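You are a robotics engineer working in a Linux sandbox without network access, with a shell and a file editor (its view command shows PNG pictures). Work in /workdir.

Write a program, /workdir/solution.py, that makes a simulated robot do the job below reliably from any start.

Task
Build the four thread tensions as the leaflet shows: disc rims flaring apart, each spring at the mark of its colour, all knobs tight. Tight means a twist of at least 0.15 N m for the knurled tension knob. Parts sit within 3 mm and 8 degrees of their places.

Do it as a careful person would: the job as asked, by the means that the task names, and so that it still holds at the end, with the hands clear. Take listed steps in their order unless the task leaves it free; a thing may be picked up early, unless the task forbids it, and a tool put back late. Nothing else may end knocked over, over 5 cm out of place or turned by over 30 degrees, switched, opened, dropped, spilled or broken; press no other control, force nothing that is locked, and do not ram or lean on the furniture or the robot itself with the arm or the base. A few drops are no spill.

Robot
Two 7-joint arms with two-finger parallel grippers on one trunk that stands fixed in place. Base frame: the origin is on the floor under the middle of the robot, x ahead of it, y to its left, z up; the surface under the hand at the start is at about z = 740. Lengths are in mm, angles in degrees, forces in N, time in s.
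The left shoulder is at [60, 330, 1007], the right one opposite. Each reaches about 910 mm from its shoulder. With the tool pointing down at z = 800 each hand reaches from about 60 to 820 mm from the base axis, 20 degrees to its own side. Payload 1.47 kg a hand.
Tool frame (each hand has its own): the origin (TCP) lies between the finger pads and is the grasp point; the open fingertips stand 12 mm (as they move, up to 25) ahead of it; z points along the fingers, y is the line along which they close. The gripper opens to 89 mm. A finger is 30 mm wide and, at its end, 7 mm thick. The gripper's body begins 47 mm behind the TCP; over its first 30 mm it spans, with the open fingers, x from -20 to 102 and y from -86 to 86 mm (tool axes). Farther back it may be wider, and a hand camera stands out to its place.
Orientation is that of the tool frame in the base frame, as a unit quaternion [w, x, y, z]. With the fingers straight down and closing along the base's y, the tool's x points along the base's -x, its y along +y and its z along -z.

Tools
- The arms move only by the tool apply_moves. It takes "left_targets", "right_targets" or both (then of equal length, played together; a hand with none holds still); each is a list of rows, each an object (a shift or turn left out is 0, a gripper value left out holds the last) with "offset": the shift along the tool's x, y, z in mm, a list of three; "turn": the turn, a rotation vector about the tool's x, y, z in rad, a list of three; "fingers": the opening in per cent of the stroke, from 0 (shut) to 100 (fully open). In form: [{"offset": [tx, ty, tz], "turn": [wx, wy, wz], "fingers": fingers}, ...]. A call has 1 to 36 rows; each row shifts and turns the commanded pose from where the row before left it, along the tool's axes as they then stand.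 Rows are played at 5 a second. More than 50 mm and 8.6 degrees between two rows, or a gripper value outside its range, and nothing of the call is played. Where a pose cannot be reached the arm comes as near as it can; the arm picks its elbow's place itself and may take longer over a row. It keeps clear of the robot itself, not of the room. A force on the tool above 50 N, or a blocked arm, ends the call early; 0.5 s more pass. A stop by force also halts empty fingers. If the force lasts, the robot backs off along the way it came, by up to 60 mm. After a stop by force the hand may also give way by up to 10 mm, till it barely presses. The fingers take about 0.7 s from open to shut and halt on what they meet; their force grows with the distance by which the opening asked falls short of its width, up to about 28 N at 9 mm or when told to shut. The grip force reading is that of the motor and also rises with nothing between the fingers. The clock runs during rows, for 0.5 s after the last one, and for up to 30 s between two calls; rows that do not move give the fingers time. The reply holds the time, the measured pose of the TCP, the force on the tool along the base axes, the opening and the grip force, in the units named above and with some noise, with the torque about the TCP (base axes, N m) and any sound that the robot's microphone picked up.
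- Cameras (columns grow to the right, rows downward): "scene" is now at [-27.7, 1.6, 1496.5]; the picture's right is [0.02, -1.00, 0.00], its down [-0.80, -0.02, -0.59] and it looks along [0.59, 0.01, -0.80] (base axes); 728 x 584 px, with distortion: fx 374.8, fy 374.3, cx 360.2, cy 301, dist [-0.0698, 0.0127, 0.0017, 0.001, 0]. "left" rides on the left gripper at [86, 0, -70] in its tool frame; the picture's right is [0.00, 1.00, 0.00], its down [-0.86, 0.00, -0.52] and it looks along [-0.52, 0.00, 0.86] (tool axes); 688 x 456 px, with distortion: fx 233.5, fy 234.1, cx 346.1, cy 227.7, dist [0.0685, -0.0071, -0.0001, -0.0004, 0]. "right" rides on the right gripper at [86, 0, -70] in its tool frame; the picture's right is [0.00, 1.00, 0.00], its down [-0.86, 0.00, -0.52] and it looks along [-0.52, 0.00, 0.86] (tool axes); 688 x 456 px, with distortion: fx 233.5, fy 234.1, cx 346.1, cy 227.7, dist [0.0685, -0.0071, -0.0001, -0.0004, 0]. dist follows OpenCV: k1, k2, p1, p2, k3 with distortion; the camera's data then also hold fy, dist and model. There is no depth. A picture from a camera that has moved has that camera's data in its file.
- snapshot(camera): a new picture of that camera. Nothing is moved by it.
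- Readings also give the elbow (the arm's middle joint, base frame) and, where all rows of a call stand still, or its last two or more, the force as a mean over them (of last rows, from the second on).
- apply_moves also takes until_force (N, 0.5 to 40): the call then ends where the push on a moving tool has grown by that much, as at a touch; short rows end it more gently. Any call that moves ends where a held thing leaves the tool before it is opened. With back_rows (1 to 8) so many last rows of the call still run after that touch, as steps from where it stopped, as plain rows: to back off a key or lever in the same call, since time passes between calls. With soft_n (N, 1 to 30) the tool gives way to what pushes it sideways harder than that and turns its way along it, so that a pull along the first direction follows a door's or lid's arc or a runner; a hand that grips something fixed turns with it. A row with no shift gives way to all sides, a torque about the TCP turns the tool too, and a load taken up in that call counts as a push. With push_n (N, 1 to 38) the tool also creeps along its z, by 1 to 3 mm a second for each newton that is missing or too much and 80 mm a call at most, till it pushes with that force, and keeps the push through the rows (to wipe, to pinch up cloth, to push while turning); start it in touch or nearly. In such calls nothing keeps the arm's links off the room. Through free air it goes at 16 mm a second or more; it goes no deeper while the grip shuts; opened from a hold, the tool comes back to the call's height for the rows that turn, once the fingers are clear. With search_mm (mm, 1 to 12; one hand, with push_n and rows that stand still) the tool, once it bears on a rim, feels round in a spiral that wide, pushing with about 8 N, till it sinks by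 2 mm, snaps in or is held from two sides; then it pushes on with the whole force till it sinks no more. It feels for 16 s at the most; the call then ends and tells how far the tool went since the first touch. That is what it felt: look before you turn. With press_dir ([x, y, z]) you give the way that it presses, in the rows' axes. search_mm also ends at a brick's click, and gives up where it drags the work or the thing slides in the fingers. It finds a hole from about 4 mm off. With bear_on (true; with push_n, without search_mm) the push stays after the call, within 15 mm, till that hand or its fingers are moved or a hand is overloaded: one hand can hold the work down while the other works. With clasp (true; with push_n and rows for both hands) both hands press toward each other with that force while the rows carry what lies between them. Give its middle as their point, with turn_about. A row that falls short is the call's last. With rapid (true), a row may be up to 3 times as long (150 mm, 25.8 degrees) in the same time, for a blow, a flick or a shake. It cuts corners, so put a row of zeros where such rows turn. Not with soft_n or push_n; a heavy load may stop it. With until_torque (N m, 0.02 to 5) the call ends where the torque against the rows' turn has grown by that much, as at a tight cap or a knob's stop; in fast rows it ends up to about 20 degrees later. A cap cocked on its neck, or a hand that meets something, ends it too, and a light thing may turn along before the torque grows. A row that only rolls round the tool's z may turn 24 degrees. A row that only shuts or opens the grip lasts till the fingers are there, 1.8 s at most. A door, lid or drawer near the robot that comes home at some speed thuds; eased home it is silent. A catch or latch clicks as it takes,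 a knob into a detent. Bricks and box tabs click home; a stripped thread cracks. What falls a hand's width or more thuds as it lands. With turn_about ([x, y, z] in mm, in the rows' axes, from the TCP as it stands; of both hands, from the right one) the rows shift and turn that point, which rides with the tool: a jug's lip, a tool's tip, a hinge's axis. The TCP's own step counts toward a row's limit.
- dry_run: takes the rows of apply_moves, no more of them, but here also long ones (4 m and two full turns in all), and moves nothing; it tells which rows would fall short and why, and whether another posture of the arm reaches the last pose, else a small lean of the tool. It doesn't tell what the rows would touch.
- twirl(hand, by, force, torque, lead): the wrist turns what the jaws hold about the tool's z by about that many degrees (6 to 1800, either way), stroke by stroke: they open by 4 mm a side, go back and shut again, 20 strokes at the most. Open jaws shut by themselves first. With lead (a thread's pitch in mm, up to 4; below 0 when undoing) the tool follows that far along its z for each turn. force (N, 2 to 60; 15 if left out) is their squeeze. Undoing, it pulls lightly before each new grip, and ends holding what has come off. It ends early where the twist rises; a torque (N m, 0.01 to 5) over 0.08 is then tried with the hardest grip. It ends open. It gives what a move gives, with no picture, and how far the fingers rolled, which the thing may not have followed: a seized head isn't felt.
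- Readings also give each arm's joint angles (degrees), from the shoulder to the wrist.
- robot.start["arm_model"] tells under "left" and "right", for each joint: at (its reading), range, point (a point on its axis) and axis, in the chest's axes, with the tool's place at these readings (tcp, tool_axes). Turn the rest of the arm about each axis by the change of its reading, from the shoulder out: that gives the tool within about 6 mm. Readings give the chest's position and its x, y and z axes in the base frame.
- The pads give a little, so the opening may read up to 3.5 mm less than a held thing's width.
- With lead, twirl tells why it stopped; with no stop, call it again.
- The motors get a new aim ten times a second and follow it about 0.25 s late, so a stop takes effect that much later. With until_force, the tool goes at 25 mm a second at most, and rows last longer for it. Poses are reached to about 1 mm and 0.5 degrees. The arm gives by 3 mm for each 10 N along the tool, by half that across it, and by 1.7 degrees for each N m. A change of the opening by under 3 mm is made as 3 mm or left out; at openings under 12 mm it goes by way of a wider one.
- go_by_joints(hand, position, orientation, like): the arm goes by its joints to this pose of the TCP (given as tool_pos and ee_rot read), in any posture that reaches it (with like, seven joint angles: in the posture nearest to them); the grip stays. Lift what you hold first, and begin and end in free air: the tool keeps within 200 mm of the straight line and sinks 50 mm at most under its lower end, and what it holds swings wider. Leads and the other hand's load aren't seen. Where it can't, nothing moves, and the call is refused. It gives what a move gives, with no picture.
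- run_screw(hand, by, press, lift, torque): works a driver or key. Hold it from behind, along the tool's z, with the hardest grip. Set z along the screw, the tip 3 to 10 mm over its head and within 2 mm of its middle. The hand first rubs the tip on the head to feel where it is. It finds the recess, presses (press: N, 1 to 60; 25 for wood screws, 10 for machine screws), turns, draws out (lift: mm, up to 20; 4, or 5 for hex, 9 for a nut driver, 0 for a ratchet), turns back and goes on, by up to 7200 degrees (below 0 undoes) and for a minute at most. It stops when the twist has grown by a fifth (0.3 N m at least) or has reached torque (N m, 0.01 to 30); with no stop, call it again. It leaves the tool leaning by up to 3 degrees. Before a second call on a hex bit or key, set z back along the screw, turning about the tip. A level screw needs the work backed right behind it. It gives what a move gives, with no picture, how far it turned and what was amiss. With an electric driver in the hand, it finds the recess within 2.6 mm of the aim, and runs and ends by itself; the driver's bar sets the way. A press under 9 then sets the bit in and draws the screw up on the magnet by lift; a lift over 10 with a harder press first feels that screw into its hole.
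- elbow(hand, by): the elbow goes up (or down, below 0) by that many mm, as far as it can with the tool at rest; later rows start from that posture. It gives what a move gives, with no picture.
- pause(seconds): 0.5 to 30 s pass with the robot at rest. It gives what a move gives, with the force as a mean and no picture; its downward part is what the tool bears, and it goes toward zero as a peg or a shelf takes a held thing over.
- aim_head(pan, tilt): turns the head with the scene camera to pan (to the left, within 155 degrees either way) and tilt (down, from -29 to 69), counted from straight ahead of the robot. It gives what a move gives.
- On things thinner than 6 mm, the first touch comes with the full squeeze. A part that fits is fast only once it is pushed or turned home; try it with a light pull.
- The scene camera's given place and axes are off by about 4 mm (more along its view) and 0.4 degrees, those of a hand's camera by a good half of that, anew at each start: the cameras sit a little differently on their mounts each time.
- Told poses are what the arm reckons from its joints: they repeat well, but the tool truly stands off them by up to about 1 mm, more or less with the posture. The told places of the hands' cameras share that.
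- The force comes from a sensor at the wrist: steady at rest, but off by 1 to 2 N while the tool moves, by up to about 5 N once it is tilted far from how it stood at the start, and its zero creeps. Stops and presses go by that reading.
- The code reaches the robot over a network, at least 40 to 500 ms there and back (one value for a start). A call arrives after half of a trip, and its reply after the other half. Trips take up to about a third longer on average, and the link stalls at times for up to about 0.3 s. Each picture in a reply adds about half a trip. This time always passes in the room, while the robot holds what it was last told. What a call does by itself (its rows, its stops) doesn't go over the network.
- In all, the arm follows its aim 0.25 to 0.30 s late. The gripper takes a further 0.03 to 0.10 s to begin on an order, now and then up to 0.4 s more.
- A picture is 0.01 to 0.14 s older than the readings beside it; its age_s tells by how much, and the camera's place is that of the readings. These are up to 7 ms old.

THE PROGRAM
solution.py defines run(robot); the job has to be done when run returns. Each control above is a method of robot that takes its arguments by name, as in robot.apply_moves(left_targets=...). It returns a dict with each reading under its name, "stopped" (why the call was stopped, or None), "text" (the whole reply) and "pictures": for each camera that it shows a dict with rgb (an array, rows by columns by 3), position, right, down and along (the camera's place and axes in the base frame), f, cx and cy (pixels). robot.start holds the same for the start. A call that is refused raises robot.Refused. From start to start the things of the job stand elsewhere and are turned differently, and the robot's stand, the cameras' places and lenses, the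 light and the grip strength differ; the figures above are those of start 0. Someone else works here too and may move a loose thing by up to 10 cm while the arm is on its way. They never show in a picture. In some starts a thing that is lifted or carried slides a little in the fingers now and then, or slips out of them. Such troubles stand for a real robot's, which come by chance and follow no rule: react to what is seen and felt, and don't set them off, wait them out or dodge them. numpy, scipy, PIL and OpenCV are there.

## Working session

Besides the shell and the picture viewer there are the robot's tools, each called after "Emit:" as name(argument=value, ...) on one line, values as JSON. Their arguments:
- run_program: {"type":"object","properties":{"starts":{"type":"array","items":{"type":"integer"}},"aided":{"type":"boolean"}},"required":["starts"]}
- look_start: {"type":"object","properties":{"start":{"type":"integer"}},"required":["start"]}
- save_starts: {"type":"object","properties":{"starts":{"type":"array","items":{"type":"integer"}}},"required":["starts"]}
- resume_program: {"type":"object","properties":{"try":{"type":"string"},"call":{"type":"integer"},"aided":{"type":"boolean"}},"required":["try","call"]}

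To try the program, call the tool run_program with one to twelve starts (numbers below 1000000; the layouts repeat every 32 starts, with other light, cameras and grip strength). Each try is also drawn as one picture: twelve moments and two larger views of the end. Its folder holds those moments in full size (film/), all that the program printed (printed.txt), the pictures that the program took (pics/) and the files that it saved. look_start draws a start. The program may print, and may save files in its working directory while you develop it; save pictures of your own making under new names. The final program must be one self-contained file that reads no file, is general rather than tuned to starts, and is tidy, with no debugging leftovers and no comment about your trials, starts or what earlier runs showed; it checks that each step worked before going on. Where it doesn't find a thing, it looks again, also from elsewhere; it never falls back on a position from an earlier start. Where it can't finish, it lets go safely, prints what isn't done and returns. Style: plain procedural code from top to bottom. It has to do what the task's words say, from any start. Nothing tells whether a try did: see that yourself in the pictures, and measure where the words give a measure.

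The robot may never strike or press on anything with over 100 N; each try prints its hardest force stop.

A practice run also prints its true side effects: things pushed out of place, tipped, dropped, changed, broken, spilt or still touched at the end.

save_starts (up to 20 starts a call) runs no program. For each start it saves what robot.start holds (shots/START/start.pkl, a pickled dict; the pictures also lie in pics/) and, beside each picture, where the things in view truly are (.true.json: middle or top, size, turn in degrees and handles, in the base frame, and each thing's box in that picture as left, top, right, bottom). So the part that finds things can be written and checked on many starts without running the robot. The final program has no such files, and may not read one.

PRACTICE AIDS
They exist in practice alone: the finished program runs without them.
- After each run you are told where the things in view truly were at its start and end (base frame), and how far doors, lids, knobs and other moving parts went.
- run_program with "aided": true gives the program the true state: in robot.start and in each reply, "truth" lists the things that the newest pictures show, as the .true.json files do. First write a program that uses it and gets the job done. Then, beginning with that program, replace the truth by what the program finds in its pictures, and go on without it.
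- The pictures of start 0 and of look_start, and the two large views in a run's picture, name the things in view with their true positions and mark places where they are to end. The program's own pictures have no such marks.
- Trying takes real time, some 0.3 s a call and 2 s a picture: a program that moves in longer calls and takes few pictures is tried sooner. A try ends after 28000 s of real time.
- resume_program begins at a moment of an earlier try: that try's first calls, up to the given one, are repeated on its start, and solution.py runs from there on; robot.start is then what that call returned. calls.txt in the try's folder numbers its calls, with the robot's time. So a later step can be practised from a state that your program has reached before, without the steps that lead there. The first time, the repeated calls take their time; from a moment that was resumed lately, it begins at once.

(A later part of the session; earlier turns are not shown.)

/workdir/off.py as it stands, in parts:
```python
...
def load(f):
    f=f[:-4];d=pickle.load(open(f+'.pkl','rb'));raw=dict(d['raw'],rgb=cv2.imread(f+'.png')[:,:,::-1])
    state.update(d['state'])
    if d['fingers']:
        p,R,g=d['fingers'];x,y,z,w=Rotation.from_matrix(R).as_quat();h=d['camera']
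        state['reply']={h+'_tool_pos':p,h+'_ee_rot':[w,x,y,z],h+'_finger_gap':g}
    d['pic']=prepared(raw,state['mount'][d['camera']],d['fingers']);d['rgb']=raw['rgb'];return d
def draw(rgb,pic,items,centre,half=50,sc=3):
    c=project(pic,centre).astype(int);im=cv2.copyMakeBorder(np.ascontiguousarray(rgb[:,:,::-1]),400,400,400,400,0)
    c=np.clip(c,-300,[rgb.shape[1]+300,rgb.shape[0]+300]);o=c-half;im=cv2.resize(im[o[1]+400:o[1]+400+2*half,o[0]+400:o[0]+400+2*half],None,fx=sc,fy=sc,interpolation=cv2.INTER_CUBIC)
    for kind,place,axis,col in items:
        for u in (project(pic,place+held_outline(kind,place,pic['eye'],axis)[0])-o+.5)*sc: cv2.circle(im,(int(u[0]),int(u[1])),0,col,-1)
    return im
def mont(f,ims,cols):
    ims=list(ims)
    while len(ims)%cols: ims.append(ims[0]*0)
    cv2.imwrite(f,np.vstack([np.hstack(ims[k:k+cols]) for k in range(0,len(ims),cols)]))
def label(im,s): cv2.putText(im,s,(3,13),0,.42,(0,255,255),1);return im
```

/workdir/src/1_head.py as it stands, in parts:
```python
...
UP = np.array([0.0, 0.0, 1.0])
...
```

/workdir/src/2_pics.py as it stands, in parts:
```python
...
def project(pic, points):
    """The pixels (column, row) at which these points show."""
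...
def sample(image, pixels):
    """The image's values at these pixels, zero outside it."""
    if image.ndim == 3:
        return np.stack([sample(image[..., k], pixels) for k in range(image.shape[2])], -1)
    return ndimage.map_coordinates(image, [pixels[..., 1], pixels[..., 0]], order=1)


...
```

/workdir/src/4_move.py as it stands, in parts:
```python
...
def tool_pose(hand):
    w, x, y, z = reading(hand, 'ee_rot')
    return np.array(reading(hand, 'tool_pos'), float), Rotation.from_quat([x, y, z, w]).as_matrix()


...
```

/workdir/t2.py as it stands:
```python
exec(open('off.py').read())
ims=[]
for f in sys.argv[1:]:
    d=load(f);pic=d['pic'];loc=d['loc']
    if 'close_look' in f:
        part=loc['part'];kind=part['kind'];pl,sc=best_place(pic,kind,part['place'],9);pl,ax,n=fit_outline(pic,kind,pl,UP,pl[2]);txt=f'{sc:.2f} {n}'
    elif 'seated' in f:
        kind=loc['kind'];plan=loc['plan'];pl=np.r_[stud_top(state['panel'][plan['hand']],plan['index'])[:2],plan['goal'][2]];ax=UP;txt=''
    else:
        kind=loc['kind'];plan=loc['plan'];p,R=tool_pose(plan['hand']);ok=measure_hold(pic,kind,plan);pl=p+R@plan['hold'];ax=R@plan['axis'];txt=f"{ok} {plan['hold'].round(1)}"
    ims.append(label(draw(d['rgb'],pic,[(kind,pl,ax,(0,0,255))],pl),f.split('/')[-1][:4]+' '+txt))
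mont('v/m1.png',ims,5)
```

View /workdir/v/m1.png

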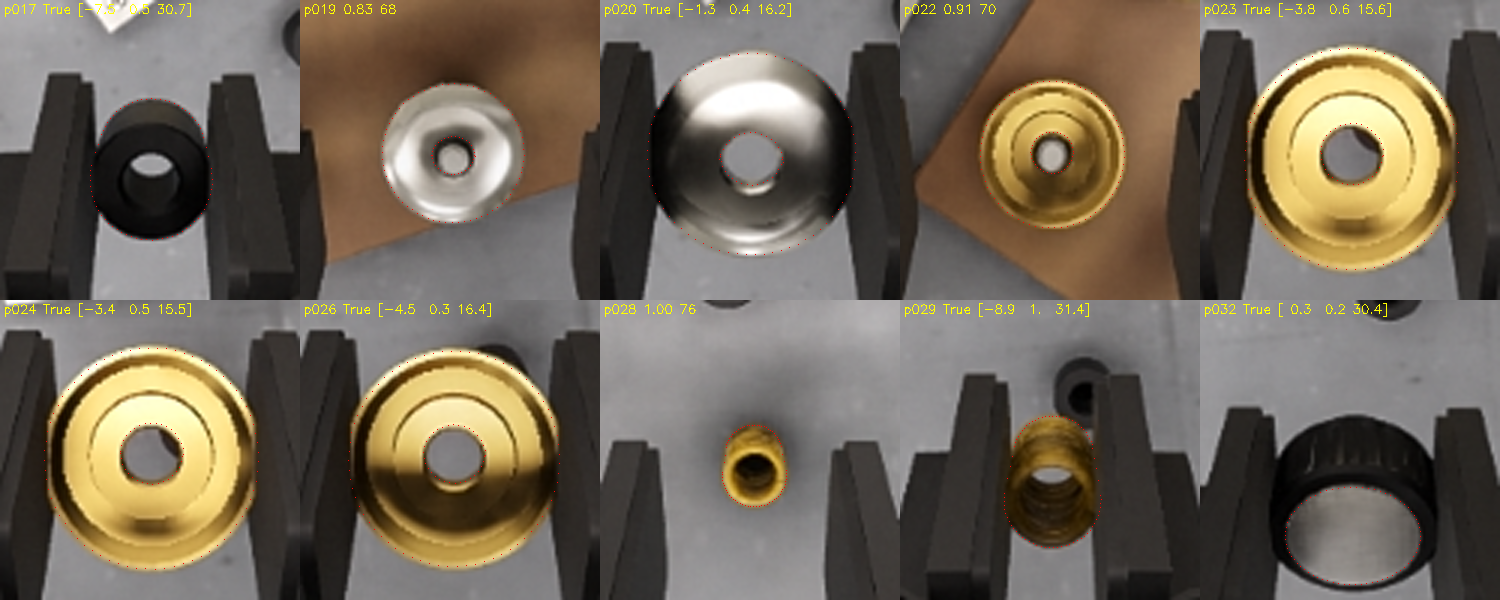

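Emit:
run_program(starts=[0,1,2], aided=true)

```text
start 0: the program ran to its end; ended at 1915 s after 623 calls; force stops 0; side effects: none; picture: runs/012_start0/film.png
truly, at the start (base frame, mm): spacer bush middle [697.0, 283.0, 748.0], turned 50.0 degrees; steel tension disc middle [667.0, 137.0, 778.0], turned -94.0 degrees; brass tension disc middle [730.0, 132.0, 778.0], turned -94.0 degrees; tension spring middle [648.0, 280.0, 752.0], turned -108.0 degrees; spacer bush middle [512.0, 262.0, 748.0], turned -172.0 degrees; steel tension disc middle [662.0, 73.0, 778.0], turned -94.0 degrees; brass tension disc middle [726.0, 69.0, 778.0], turned -94.0 degrees; tension spring middle [656.0, 221.0, 752.0], turned 151.0 degrees; spacer bush middle [473.0, 332.0, 748.0], turned -17.0 degrees; steel tension disc middle [657.0, 9.0, 778.0], turned -94.0 degrees; brass tension disc middle [721.0, 5.0, 778.0], turned -94.0 degrees; tension spring middle [629.0, 358.0, 752.0], turned 121.0 degrees; spacer bush middle [454.0, 138.0, 748.0], turned -104.0 degrees; steel tension disc middle [653.0, -54.0, 778.0], turned -94.0 degrees; brass tension disc middle [716.0, -59.0, 778.0], turned -94.0 degrees; tension spring middle [560.0, 230.0, 752.0], turned 90.0 degrees
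truly, at the end (base frame, mm): steel tension disc middle [540.0, -48.0, 776.0], turned -84.0 degrees; brass tension disc middle [594.0, 67.0, 746.0], turned -40.0 degrees; tension spring middle [539.0, 137.0, 794.0], turned -109.0 degrees; steel tension disc middle [540.0, 139.0, 776.0], turned -95.0 degrees; brass tension disc middle [540.0, -48.0, 780.0], turned -152.0 degrees; tension spring middle [540.0, 75.0, 790.0], turned 165.0 degrees; spacer bush middle [540.0, -48.0, 766.0], turned -34.0 degrees; steel tension disc middle [540.0, 15.0, 776.0], turned -74.0 degrees; brass tension disc middle [540.0, 15.0, 780.0], turned -163.0 degrees; tension spring middle [540.0, 13.0, 794.0], turned 102.0 degrees; steel tension disc middle [540.0, 76.0, 776.0], turned -72.0 degrees; brass tension disc middle [540.0, 138.0, 780.0], turned -133.0 degrees; tension spring middle [540.0, -49.0, 794.0], turned 78.0 degrees; knurled tension knob middle [540.0, 76.0, 816.0], turned 81.0 degrees; knurled tension knob middle [540.0, 138.0, 816.0], turned 3.0 degrees; knurled tension knob middle [540.0, -48.0, 816.0], turned 62.0 degrees
All four tensions are built.

start 1: the program ran to its end; ended at 657 s after 278 calls; force stops 0; side effects: none; picture: runs/012_start1/film.png
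truly, at the start (base frame, mm): spacer bush middle [517.0, 35.0, 748.0], turned 37.0 degrees; steel tension disc middle [698.0, 70.0, 778.0], turned -94.0 degrees; brass tension disc middle [762.0, 65.0, 778.0], turned -94.0 degrees; tension spring middle [793.0, 239.0, 752.0], turned 97.0 degrees; spacer bush middle [764.0, 165.0, 748.0], turned 160.0 degrees; steel tension disc middle [693.0, 6.0, 778.0], turned -94.0 degrees; brass tension disc middle [757.0, 1.0, 778.0], turned -94.0 degrees; tension spring middle [544.0, 181.0, 752.0], turned -132.0 degrees; spacer bush middle [702.0, 241.0, 748.0], turned 3.0 degrees; steel tension disc middle [688.0, -58.0, 778.0], turned -94.0 degrees; brass tension disc middle [752.0, -63.0, 778.0], turned -94.0 degrees; tension spring middle [626.0, 206.0, 752.0], turned -65.0 degrees; spacer bush middle [452.0, 27.0, 748.0], turned -125.0 degrees; steel tension disc middle [683.0, -122.0, 778.0], turned -94.0 degrees; brass tension disc middle [747.0, -127.0, 778.0], turned -94.0 degrees; tension spring middle [746.0, 230.0, 752.0], turned -11.0 degrees
truly, at the end (base frame, mm): spacer bush middle [496.0, 26.0, 750.0], turned 95.0 degrees; steel tension disc middle [590.0, 88.0, 776.0], turned -98.0 degrees; brass tension disc middle [590.0, 88.0, 780.0], turned -45.0 degrees; tension spring middle [590.0, 88.0, 794.0], turned 95.0 degrees; spacer bush middle [590.0, -35.0, 766.0], turned 135.0 degrees; steel tension disc middle [693.0, 6.0, 778.0], turned -94.0 degrees; brass tension disc middle [757.0, 1.0, 778.0], turned -94.0 degrees; tension spring middle [544.0, 181.0, 752.0], turned -132.0 degrees; spacer bush middle [590.0, 26.0, 766.0], turned -56.0 degrees; steel tension disc middle [688.0, -58.0, 778.0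], turned -94.0 degrees; brass tension disc middle [752.0, -63.0, 778.0], turned -94.0 degrees; tension spring middle [626.0, 206.0, 752.0], turned -65.0 degrees; steel tension disc middle [683.0, -122.0, 778.0], turned -94.0 degrees; brass tension disc middle [747.0, -127.0, 778.0], turned -94.0 degrees; tension spring middle [746.0, 230.0, 752.0], turned -11.0 degrees; knurled tension knob middle [501.0, -36.0, 750.0], turned 37.0 degrees
Not finished: the bush would not go on.

start 2: the program ran to its end; ended at 891 s after 409 calls; force stops 0; side effects: tension lower3 is still touched; picture: runs/012_start2/film.png
truly, at the start (base frame, mm): spacer bush middle [337.0, 14.0, 748.0], turned -178.0 degrees; steel tension disc middle [632.0, -83.0, 778.0], turned -91.0 degrees; brass tension disc middle [696.0, -84.0, 778.0], turned -91.0 degrees; tension spring middle [695.0, 82.0, 752.0], turned 167.0 degrees; spacer bush middle [648.0, 189.0, 748.0], turned 54.0 degrees; steel tension disc middle [632.0, -147.0, 778.0], turned -91.0 degrees; brass tension disc middle [696.0, -148.0, 778.0], turned -91.0 degrees; tension spring middle [638.0, 120.0, 752.0], turned -179.0 degrees; spacer bush middle [574.0, 259.0, 748.0], turned -69.0 degrees; steel tension disc middle [631.0, -211.0, 778.0], turned -91.0 degrees; brass tension disc middle [695.0, -212.0, 778.0], turned -91.0 degrees; tension spring middle [724.0, 314.0, 752.0], turned -90.0 degrees; spacer bush middle [442.0, -127.0, 748.0], turned 27.0 degrees; steel tension disc middle [630.0, -275.0, 778.0], turned -91.0 degrees; brass tension disc middle [694.0, -276.0, 778.0], turned -91.0 degrees; tension spring middle [590.0, 220.0, 752.0], turned 9.0 degrees
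truly, at the end (base frame, mm): spacer bush middle [540.0, -86.0, 766.0], turned -178.0 degrees; brass tension disc middle [540.0, 38.0, 780.0], turned -76.0 degrees; steel tension disc middle [540.0, -24.0, 776.0], turned -42.0 degrees; brass tension disc middle [696.0, -148.0, 778.0], turned -91.0 degrees; tension spring middle [638.0, 120.0, 752.0], turned -179.0 degrees; spacer bush middle [539.0, -148.0, 766.0], turned -56.0 degrees; steel tension disc middle [540.0, -86.0, 776.0], turned -43.0 degrees; brass tension disc middle [695.0, -212.0, 778.0], turned -91.0 degrees; tension spring middle [724.0, 314.0, 752.0], turned -90.0 degrees; steel tension disc middle [399.0, -481.0, 975.0], turned -96.0 degrees; brass tension disc middle [694.0, -276.0, 778.0], turned -91.0 degrees; tension spring middle [590.0, 220.0, 752.0], turned 9.0 degrees; knurled tension knob middle [348.0, -94.0, 750.0], turned -159.0 degrees; knurled tension knob middle [540.0, 38.0, 816.0], turned 52.0 degrees; knurled tension knob middle [546.0, -250.0, 750.0], turned 129.0 degrees; knurled tension knob middle [451.0, -230.0, 750.0], turned -15.0 degrees
Not finished: the steel would not go on.
```

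```bash
cd /workdir; grep -v -e '  close .* True' -e 'take True' -e refit -e 'twirl' -e 'thread True' runs/012_start0/log.txt | cut -c1-210 | sed -e "s/_thread_on//; s/_is_seated//; s/[(),']//g"
```

```text
    J right [-8.6 -20.3 -13.7 132.8 -4.9 67.1 -19.3]
    J left [-9.8 -20.2 -12.4 132.9 -4.8 67.0 -19.6]
[39] cal left [0.97 1.57 2.63 0.07 0.19 -0.26] [510.21 42.97 758.51 -0.6]
[70] cal right [-0.77 -2.04 4.39 -0.28 -0.02 -0.07] [511.17 44.34 758.08 0.05]
[78] survey [3.1 0.8 -1.0] knob350-2020.85 knob434-1820.78 knob574-2120.78 knob608-1360.73 steel654-560.91 steel664720.91 steel65980.89 steel6681360.83 steel738340.57 steel735-31
[78] == choose bush 0 [698.5 283.0 740.0] left tilt 24 cost 1.4 yaws [-4.0 -37.0] lift 0.0 0
  hold p020_bush True [-8.2 -0.5 30.3] lean 1.1 gap 19.6 err [0.0 -1.0 -0.9] tilt 0
    stop apply_moves 1.5 stopped in row 12 left hand: the force [536.0 139.3 846.5] [-0.3 0.1 0.7]
  hold p021_bush True [-7.7 -0.0 30.5] lean 1.2 gap 19.6 err [0.2 -0.8 -0.7] tilt 0
  seated p022_bush True [540.0 138.0 766.0] 0
[138] == choose steel 0 [663.5 72.0 776.0] left tilt 24 cost 2.1 yaws [-23.0 -22.0] lift 0.0 0
  hold p024_steel True [-2.9 0.0 17.7] lean 3.6 gap 33.6 err [-1.6 -0.7 -2.2] tilt 0
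    stop apply_moves 1.5 stopped in row 13 left hand: the force [534.4 138.3 832.1] [-1.0 0.2 0.6]
  hold p025_steel True [-3.3 -0.4 18.7] lean 0.9 gap 33.6 err [-1.1 -1.1 -2.8] tilt 4
    stop apply_moves 1.5 stopped in row 13 left hand: the force [534.1 138.1 832.2] [-0.5 0.1 0.8]
  hold p026_steel True [-3.3 0.1 18.5] lean 0.8 gap 33.6 err [-1.0 -1.0 -2.9] tilt 5
    stop apply_moves 1.5 stopped in row 14 left hand: the force [535.7 137.6 832.7] [-0.3 0.1 1.2]
  hold p027_steel True [-3.4 0.1 18.8] lean 0.2 gap 33.6 err [-0.6 -1.0 -3.1] tilt 5
  seated p028_steel True [540.0 138.0 776.0] 0
[234] == choose brass 0 [717.5 -63.0 776.0] right tilt 34 cost 6.1 yaws [52.0 14.0] lift 15.6 0
  hold p030_brass True [-0.7 -0.2 14.4] lean 0.3 gap 33.2 err [1.4 0.2 1.7] tilt 1
  seated p031_brass True [540.0 138.0 780.0] 0
[282] == choose yellow 0 [649.0 280.5 740.0] left tilt 24 cost 0.1 yaws [-5.0 -7.0] lift 0.0 0
  hold p033_yellow True [-8.9 0.1 32.0] lean 0.5 gap 14.8 err [-0.3 -1.3 -0.8] tilt 0
  seated p034_yellow True [539.0 137.0 794.0] 0
[329] == choose knob 0 [349.5 -201.5 740.0] left tilt 0 cost 0.1 yaws [-61.0 -7.0] lift 0.0 0
  hold p036_knob True [-0.6 -0.1 31.0] lean 0.2 gap 27.6 None
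    stop apply_moves 1.5 stopped in row 11 left hand: the force [540.9 135.5 847.4] [0.1 -0.2 0.1]
    stop apply_moves None stopped in row 3 left hand: it sank an [540.2 136.5 844.0] [0.8 0.2 0.5]
    search [the left tool went since the first touch: [-0.8 1.1 -3.3] stopped in row 3 left hand: it sank and bears again or is held from two sides; the commanded pose is now the measured one]
  knob height 804.5 1.9934353232383728
  screwed True
[537] == choose bush 1 [511.5 262.0 740.0] right tilt 24 cost 2.7 yaws [53.0 55.0] lift 17.6 1
  hold p039_bush True [-8.8 0.2 30.2] lean 1.1 gap 20.0 err [1.4 -0.4 -0.6] tilt 0
  seated p040_bush True [540.0 77.0 766.0] 0
[584] == choose bush 2 [453.5 137.0 740.0] right tilt 24 cost 2.5 yaws [50.0 50.0] lift 17.6 2
  hold p042_bush True [-8.5 0.5 29.5] lean 3.5 gap 20.0 err [0.7 -0.2 -0.5] tilt 0
  seated p043_bush True [540.0 15.0 766.0] 0
[626] == choose bush 3 [472.0 333.0 740.0] right tilt 34 cost 3.1 yaws [58.0 45.0] lift 17.7 3
  hold p045_bush True [-11.6 0.3 29.3] lean 1.8 gap 19.6 err [0.9 -0.4 -0.4] tilt 0
    stop apply_moves 1.5 stopped in row 7 right hand: the force [536.7 -52.4 847.2] [-0.9 1.0 0.2]
  hold p046_bush True [-11.4 0.3 29.5] lean 1.4 gap 19.6 err [0.7 -0.9 -0.2] tilt 0
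    stop apply_moves 1.5 stopped in row 14 right hand: the forc [535.9 -52.5 843.5] [-1.0 1.0 0.2]
  hold p047_bush True [-13.6 0.2 28.2] lean 11.4 gap 19.6 err [-0.2 -0.9 -0.4] tilt 0
    stop apply_moves 1.5 stopped in row 5 right hand: the force [534.9 -54.9 847.7] [-1.2 1.2 0.3]
  hold p048_bush True [-11.7 0.2 30.1] lean 9.8 gap 19.6 err [1.1 0.2 -0.7] tilt 12
  seated p049_bush True [540.0 -48.0 766.0] 0
[717] == choose steel 1 [654.0 -56.5 776.0] right tilt 24 cost 3.6 yaws [25.0 55.0] lift 17.2 1
  hold p051_steel True [-0.1 0.3 14.7] lean 1.0 gap 33.6 err [0.4 -0.0 0.8] tilt 0
  seated p052_steel True [540.0 76.0 776.0] 0
[760] == choose steel 2 [659.0 7.5 776.0] right tilt 24 cost 3.5 yaws [29.0 50.0] lift 17.2 2
  hold p054_steel True [-0.1 0.4 14.8] lean 0.6 gap 33.2 err [1.0 -0.9 1.1] tilt 1
  seated p055_steel True [540.0 14.0 776.0] 0
[802] == choose steel 3 [668.5 136.5 776.0] right tilt 24 cost 3.7 yaws [37.0 45.0] lift 17.2 3
  hold p057_steel True [-1.2 0.1 15.3] lean 1.4 gap 33.6 err [0.1 -0.4 -0.0] tilt 0
    stop apply_moves 1.5 stopped in row 8 right hand: the force [537.1 -51.6 830.8] [-0.8 0.7 -0.4]
  hold p058_steel True [-1.2 0.0 15.6] lean 1.6 gap 33.6 err [0.6 -0.5 0.1] tilt 0
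  seated p059_steel True [540.0 -48.0 776.0] 0
[867] == choose brass 1 [731.5 131.5 776.0] left tilt 12 cost 9.8 yaws [-61.0 2.0] lift 9.5 1
  hold p061_brass True [-4.1 -0.4 18.0] lean 2.1 gap 33.2 err [-2.9 -0.8 -3.7] tilt 1
    stop apply_moves 1.5 stopped in row 13 left hand: the force [541.2 73.0 832.5] [0.4 0.2 0.7]
  hold p062_brass True [-4.4 -0.3 18.8] lean 2.6 gap 33.2 err [-3.9 -1.8 -4.5] tilt 1
    stop apply_moves 1.5 stopped in row 14 left hand: the force [541.0 73.1 832.8] [-0.2 0.2 0.6]
  hold p063_brass True [-5.0 -0.4 19.1] lean 3.4 gap 33.2 err [-3.4 -1.4 -4.6] tilt 1
    stop apply_moves 1.5 stopped in row 14 left hand: the force [541.2 73.7 832.8] [0.1 0.3 0.2]
    stop apply_moves 4 stopped in row 2 left hand: the force  [541.4 73.6 832.6] [0.0 0.2 0.2]
  seated p064_brass True [594.0 67.0 746.0] 18
[943] == choose brass 2 None
[949] survey [3.2 1.0 -1.5] knob573-2120.79 knob434-1820.78 knob608-1360.73 steel738340.57 brass728670.79 brass72320.74 yellow6414020.85 yellow5814030.84 yellow5204020.84 yellow758
[949] == choose brass 2 None
[949] survey [3.2 1.1 -2.0] knob573-2120.78 knob434-1820.78 knob608-1360.73 steel738340.57 brass72220.76 brass728680.76 yellow6414020.86 yellow5814030.84 yellow5204020.83 yellow756
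[949] == choose brass 2 None
[949] survey [3.0 0.9 -2.2] knob434-1820.78 knob574-2120.78 knob609-1360.74 steel739340.57 brass728680.78 brass72320.73 yellow6414030.86 yellow5824040.84 yellow5204030.83 yellow757
[949] == choose brass 2 [723.0 2.0 776.0] right tilt 24 cost 15.1 yaws [72.0 5.0] lift 11.1 2
  hold p069_brass True [-3.2 0.2 18.3] lean 0.5 gap 33.2 err [0.1 -0.6 -2.7] tilt 0
    stop apply_moves 1.5 stopped in row 12 right hand: the forc [536.5 13.0 831.8] [-0.6 1.4 0.3]
  hold p070_brass True [-3.7 0.4 18.2] lean 1.0 gap 33.2 err [-0.7 -0.3 -2.4] tilt 1
    stop apply_moves 1.5 stopped in row 13 right hand: the forc [536.3 13.3 831.9] [-0.7 1.2 0.1]
  hold p071_brass True [-3.6 -0.0 18.2] lean 1.2 gap 33.2 err [-1.0 -0.9 -3.0] tilt 0
    stop apply_moves 1.5 stopped in row 11 right hand: the forc [537.6 12.8 833.1] [-0.4 1.4 0.8]
  hold p072_brass True [-3.7 -0.2 18.7] lean 1.1 gap 33.2 err [-1.1 -0.8 -3.4] tilt 0
  seated p073_brass True [540.0 15.0 780.0] 0
[1055] == choose brass 3 None
[1055] survey [3.2 1.0 -2.7] knob573-2120.78 knob434-1820.78 knob609-1360.73 brass728680.77 yellow6414030.86 yellow5814040.84 yellow5204030.83 yellow758780.58 yellow591660.48 green
[1055] == choose brass 3 None
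[1055] survey [3.2 0.8 -2.9] knob574-2120.78 knob434-1820.77 knob609-1360.74 brass728670.77 yellow6424030.86 yellow5824040.84 yellow5204030.84 yellow758780.53 yellow591660.47 green
[1055] == choose brass 3 None
[1055] survey [3.1 0.9 -3.4] knob573-2120.78 knob434-1820.77 knob609-1360.73 brass728680.78 yellow6424040.86 yellow5824040.84 yellow5204040.83 yellow758790.57 yellow591660.47 green
[1055] == choose brass 3 None
[1055] survey [3.0 0.9 -3.7] knob574-2120.78 knob434-1820.77 knob609-1360.73 brass728680.78 yellow6424040.86 yellow5824040.85 yellow5204040.83 yellow758790.57 yellow591670.46 green
[1055] == choose brass 3 None
[1055] survey [3.1 0.9 -4.1] knob574-2120.78 knob434-1820.76 knob609-1360.73 brass728680.77 yellow6424040.86 yellow5824040.84 yellow5204040.83 yellow757780.59 yellow591660.48 green
[1055] == choose brass 3 None
[1055] survey [3.1 0.8 -4.4] knob574-2120.77 knob434-1820.76 knob609-1360.74 brass728680.79 yellow6424040.85 yellow5824040.84 yellow5204040.82 yellow758780.56 yellow591660.50 green
[1055] == choose brass 3 None
[1055] survey [3.2 0.9 -4.9] knob574-2130.78 knob434-1820.76 knob609-1360.73 brass728680.79 yellow6424040.86 yellow5824040.84 yellow5204040.83 yellow758780.54 yellow591660.49 green
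[1055] == choose brass 3 None
[1055] survey [3.3 0.8 -5.1] knob574-2130.78 knob434-1820.76 knob609-1370.72 brass728680.79 yellow6424040.86 yellow5824040.84 yellow5204040.82 yellow758780.54 yellow592660.48 green
[1055] == choose brass 3 None
[1055] survey [3.3 0.9 -5.6] knob574-2130.78 knob434-1820.76 knob609-1370.73 brass729680.78 yellow6424040.85 yellow5824040.84 yellow5204040.84 yellow758790.57 yellow591660.45 green
[1055] == choose brass 3 [729.0 67.5 776.0] right tilt 34 cost 13.5 yaws [76.0 15.0] lift 15.6 3
  hold p084_brass True [-1.1 0.3 15.9] lean 1.7 gap 33.2 err [0.7 -0.8 1.2] tilt 0
  seated p085_brass True [540.0 -48.0 780.0] 0
[1117] == choose green 1 [658.0 222.5 740.0] left tilt 24 cost 0.3 yaws [-10.0 2.0] lift 0.0 1
  hold p087_green True [-10.4 0.1 30.3] lean 1.8 gap 14.8 err [-1.4 -1.8 -0.5] tilt 0
  hold p088_green True [-10.4 0.2 30.4] lean 2.1 gap 14.8 err [-1.0 -1.3 -0.4] tilt 0
  seated p089_green True [540.0 75.0 790.0] 0
[1176] == choose red 2 [630.0 361.0 740.0] left tilt 24 cost 1.2 yaws [3.0 -18.0] lift 0.0 2
  hold p091_red True [-8.5 0.1 31.1] lean 2.7 gap 14.8 err [-0.3 -1.3 0.6] tilt 0
  seated p092_red True [540.0 13.0 794.0] 0
[1218] == choose blue 3 [560.5 232.0 740.0] left tilt 24 cost 0.2 yaws [-11.0 -23.0] lift 0.0 3
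  hold p094_blue True [-10.0 -0.0 31.2] lean 2.7 gap 14.8 err [-0.8 -1.2 -0.2] tilt 0
  seated p095_blue True [540.0 -49.0 794.0] 0
[1260] == choose knob 1 [433.5 -182.0 740.0] left tilt 0 cost 0.1 yaws [-54.0 -13.0] lift 0.0 1
  hold p097_knob True [-1.4 -0.4 30.6] lean 0.1 gap 27.6 err [-0.4 -1.0 -0.1] tilt 1
    stop apply_moves 1.5 stopped in row 11 left hand: the force [541.4 73.2 847.0] [-0.5 0.3 0.2]
    stop apply_moves None stopped in row 3 left hand: it sank an [540.8 74.6 843.8] [-0.5 0.3 0.4]
    search [the left tool went since the first touch: [-0.5 1.4 -3.2] stopped in row 3 left hand: it sank and bears again or is held from two sides; the commanded pose is now the measured one]
  knob height 805.25 1.9978519214524164
  screwed True
[1463] == choose knob 2 [573.5 -213.0 740.0] right tilt 0 cost 0.2 yaws [13.0 20.0] lift 0.0 2
  hold p100_knob True [0.4 -0.2 30.4] lean 0.2 gap 27.2 err [-68.8 -88.6 34.2] tilt 0
    stop apply_moves 1.5 stopped in row 11 right hand: the forc [540.6 13.8 844.2] [0.0 0.6 -0.1]
    stop apply_moves None stopped in row 3 right hand: it sank a [540.5 13.9 844.1] [0.2 0.5 0.0]
    search [the right tool went since the first touch: [-0.1 0.0 -0.1] stopped in row 3 right hand: it sank and bears again or is held from two sides; the commanded pose is now the measured one]
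  knob height 804.75 1.993275350994534
  screwed True
[1686] == choose knob 3 [609.0 -137.0 740.0] right tilt 0 cost 0.1 yaws [19.0 15.0] lift 0.0 3
  hold p103_knob True [-0.4 -0.5 30.9] lean 0.3 gap 27.2 err [-72.2 -144.1 34.6] tilt 0
    stop apply_moves 1.5 stopped in row 8 right hand: the force [540.7 -48.7 846.5] [-0.4 0.5 -0.7]
    stop apply_moves None stopped in row 3 right hand: it sank a [540.6 -48.9 844.2] [0.5 1.6 -0.7]
    search [the right tool went since the first touch: [-0.3 -0.7 -0.2] stopped in row 3 right hand: it sank and bears again or is held from two sides; the commanded pose is now the measured one]
  knob height 804.25 1.9972023500336542
  screwed True
All four tensions are built.
```

```bash
cd /workdir; for s in 1 2; do grep -e cal -e search -e 'knob h' runs/012_start$s/log.txt | cut -c1-260; tail -n $((s==1?9:31)) runs/012_start$s/log.txt | grep -v refit | cut -c1-170 | sed -e "s/_thread_on//; s/_is_seated//; s/[(),']//g"; done
```

```text
[33] cal left [2.36, 0.28, -1.71, 0.27, -0.16, -0.14] [560.21, -4.63, 757.99, 0.0]
[61] cal right [-0.61, 1.65, -0.7, -0.16, 0.01, 0.19] [560.78, -4.52, 757.72, 0.13]
    search ['the left tool went since the first touch: [-0.5, 0.2, -0.7]']
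  knob height 804.75 1.9925511876742044
  thread True [589.6 -36.2 811.0] [0.6 -0.4 0.4]
  seated p049_bush True [590.0 -35.0 766.0] 0
[627] == choose bush 3 [518.5 35.5 740.0] left tilt 24 cost 4.2 yaws [-3.0 -39.0] lift 13.2 3
  close p050_close_look_bush True [517.1 34.9 740.0] err [0.1 -0.1] tilt 0
    stop apply_moves None stopped in row 5 left hand: the held t [512.2 35.6 874.5] [0.2 -0.3 0.1]
  take True 10.7 [-8.5 -0.1 29.9] [42.0 10.0 -7.0 128.0 -29.0 24.0 57.0]
  thread False [531.9 -50.1 839.5] [0.3 -0.4 0.7]
Not finished: the bush would not go on.
[34] cal left [1.14, 2.49, -7.85, 0.1, 0.12, -0.23] [510.2, -54.98, 757.82, -0.1]
[64] cal right [2.04, -0.46, -2.52, -0.24, -0.09, 0.07] [509.76, -53.77, 757.63, 0.29]
    search ['the left tool went since the first touch: [-0.5, 0.1, -0.1]', 'stopped in row 3 (left hand): it sank and bears again, or is held from two sides; the commanded pose is now the measured one']
  knob height 804.5 1.9838781621721056
  thread True [540.0 -84.5 809.8] [-0.7 -0.1 0.7]
  seated p057_steel True [540.0 -86.0 776.0] 0
[743] == choose steel 3 [630.5 -277.0 776.0] right tilt 24 cost 3.7 yaws [5.0 51.0] lift 17.2 3
  close p058_close_look_steel True [630.2 -273.8 776.0] err [0.2 1.2] tilt 0
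  take True 33.5 [-1.0 -0.1 15.1] [4.0 11.0 1.0 126.0 -2.0 19.0 2.0]
  hold p059_steel True [-4.7 -0.3 19.0] lean 4.1 gap 33.5 err [-1.3 -0.5 -5.3] tilt 0
    stop apply_moves 1.5 stopped in row 14 right hand: the forc [537.3 -150.5 831.6] [-1.0 -0.4 0.5]
  hold p060_steel True [-2.2 -0.0 16.1] lean 1.1 gap 33.5 err [0.1 0.3 -1.0] tilt 4
    stop apply_moves 1.5 stopped in row 9 right hand: the force [536.8 -150.1 830.3] [-0.9 -0.7 0.4]
  hold p061_steel True [-5.2 -0.5 19.2] lean 4.4 gap 33.5 err [-1.1 -1.0 -4.9] tilt 0
    stop apply_moves 1.5 stopped in row 14 right hand: the forc [538.0 -148.8 831.9] [-1.0 -0.4 0.3]
  hold p062_steel True [-0.8 -0.2 15.2] lean 2.6 gap 33.5 err [-0.2 1.1 0.7] tilt 4
    stop apply_moves 1.5 stopped in row 9 right hand: the force [536.4 -151.6 830.5] [-0.4 0.2 0.1]
  hold p063_steel True [-4.4 -0.4 18.2] lean 4.3 gap 33.5 err [-0.7 -0.8 -4.2] tilt 1
    stop apply_moves 1.5 stopped in row 12 right hand: the forc [538.1 -151.6 831.6] [-1.2 -0.3 0.5]
  hold p064_steel True [-1.1 -0.2 15.4] lean 1.5 gap 33.5 err [0.5 1.1 0.2] tilt 4
    stop apply_moves 1.5 stopped in row 10 right hand: the forc [536.1 -150.5 830.9] [-0.5 -0.1 0.3]
  hold p065_steel True [-4.4 -0.5 18.4] lean 3.7 gap 33.5 err [-1.1 0.0 -4.6] tilt 0
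    stop apply_moves 1.5 stopped in row 12 right hand: the forc [539.0 -149.0 831.9] [-0.7 -0.1 0.5]
  hold p066_steel True [-1.9 -0.1 15.9] lean 0.8 gap 33.5 err [-0.1 0.4 -0.7] tilt 3
    stop apply_moves 1.5 stopped in row 10 right hand: the forc [536.2 -151.8 831.1] [-0.2 0.2 0.8]
  thread False [538.3 -148.8 839.0] [-0.6 -0.2 -0.1]
Not finished: the steel would not go on.
```

```bash
cd /workdir; python3 t2.py runs/012_start0/p0{24,25,30,51,57,61,62,69,84,64}_*.png runs/012_start2/p0{59,60,61,62,58}_*.png; sed -i 's/cv2.circle(im,(int(u\[0\]),int(u\[1\])),0,col,-1)/cv2.rectangle(im,(int(u[0])-1,int(u[1])-1),(int(u[0]),int(u[1])),col,-1)/' off.py;  python3 t2.py runs/012_start0/p0{24,25,30,51,57,61,62,69,84,64}_*.png runs/012_start2/p0{59,60,61,62,58}_*.png
```

```text
(no output)
```

View /workdir/v/m1.png

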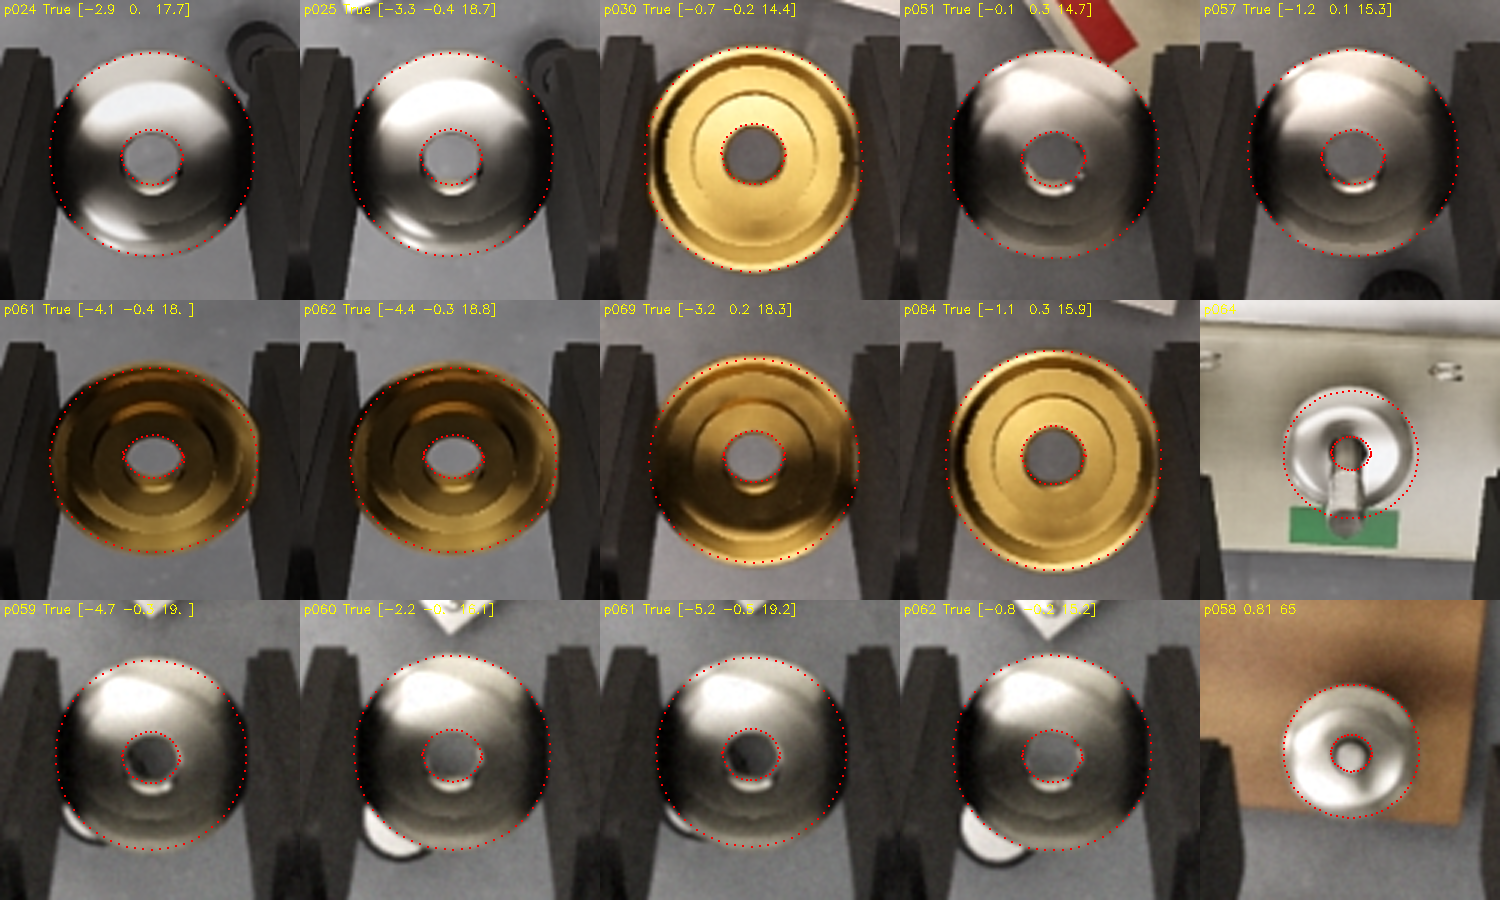

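```bash
cd /workdir; cat > t3.py <<'EOF'
exec(open('off.py').read())
import os
fs=sorted(glob.glob('runs/012_*/p*thread_on_steel.png')+glob.glob('runs/012_*/p*thread_on_brass.png'))
rows={'steel':[],'brass':[]};ims=[]
for f in fs:
    n=int(os.path.basename(f)[1:4]);d0=os.path.dirname(f)
    if not glob.glob(f'{d0}/p{n-1:03d}_close*png'): continue
    d=load(f);pic=d['pic'];plan=d['loc']['plan'];kind=d['loc']['kind'];p,R=tool_pose(plan['hand'])
    pl=p+R@plan['hold'];ah=np.cross(UP,R[:,1]);side=R[:,1]
    # radial profile strips on the plane z=2 for the two arcs
    r=np.arange(-21,21,.1);ang=np.radians(np.linspace(-25,25,21))
    dirs=np.cos(ang)[:,None]*ah+np.sin(ang)[:,None]*side
    P=pl+2*UP+dirs[:,None]*r[:,None]
    S=sample(d['rgb'].astype(float),project(pic,P))
    G=np.linalg.norm(np.gradient(S,axis=1),axis=2).mean(0)
    im=np.vstack([S[::2].astype(np.uint8)[:,:,::-1],np.repeat(np.clip(G*25,0,255).astype(np.uint8)[None,:,None],3,2).repeat(8,0)])
    im=cv2.resize(im,None,fx=3,fy=2,interpolation=cv2.INTER_NEAREST)
    for v in (-17,-5,0,5,17): im[-6:,int((v+21)*30)]=(0,0,255)
    im=np.hstack([np.zeros((im.shape[0],190,3),np.uint8),im])
    ims.append((kind,plan['tilt'],label(im,f"{d0[-1]} {n} {kind} {plan['hand'][0]} t{plan['tilt']}")))
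ims.sort(key=lambda a:a[:2]);mont('v/m1.png',[i[2] for i in ims],1)
EOF
python3 t3.py
```

```text
(no output)
```

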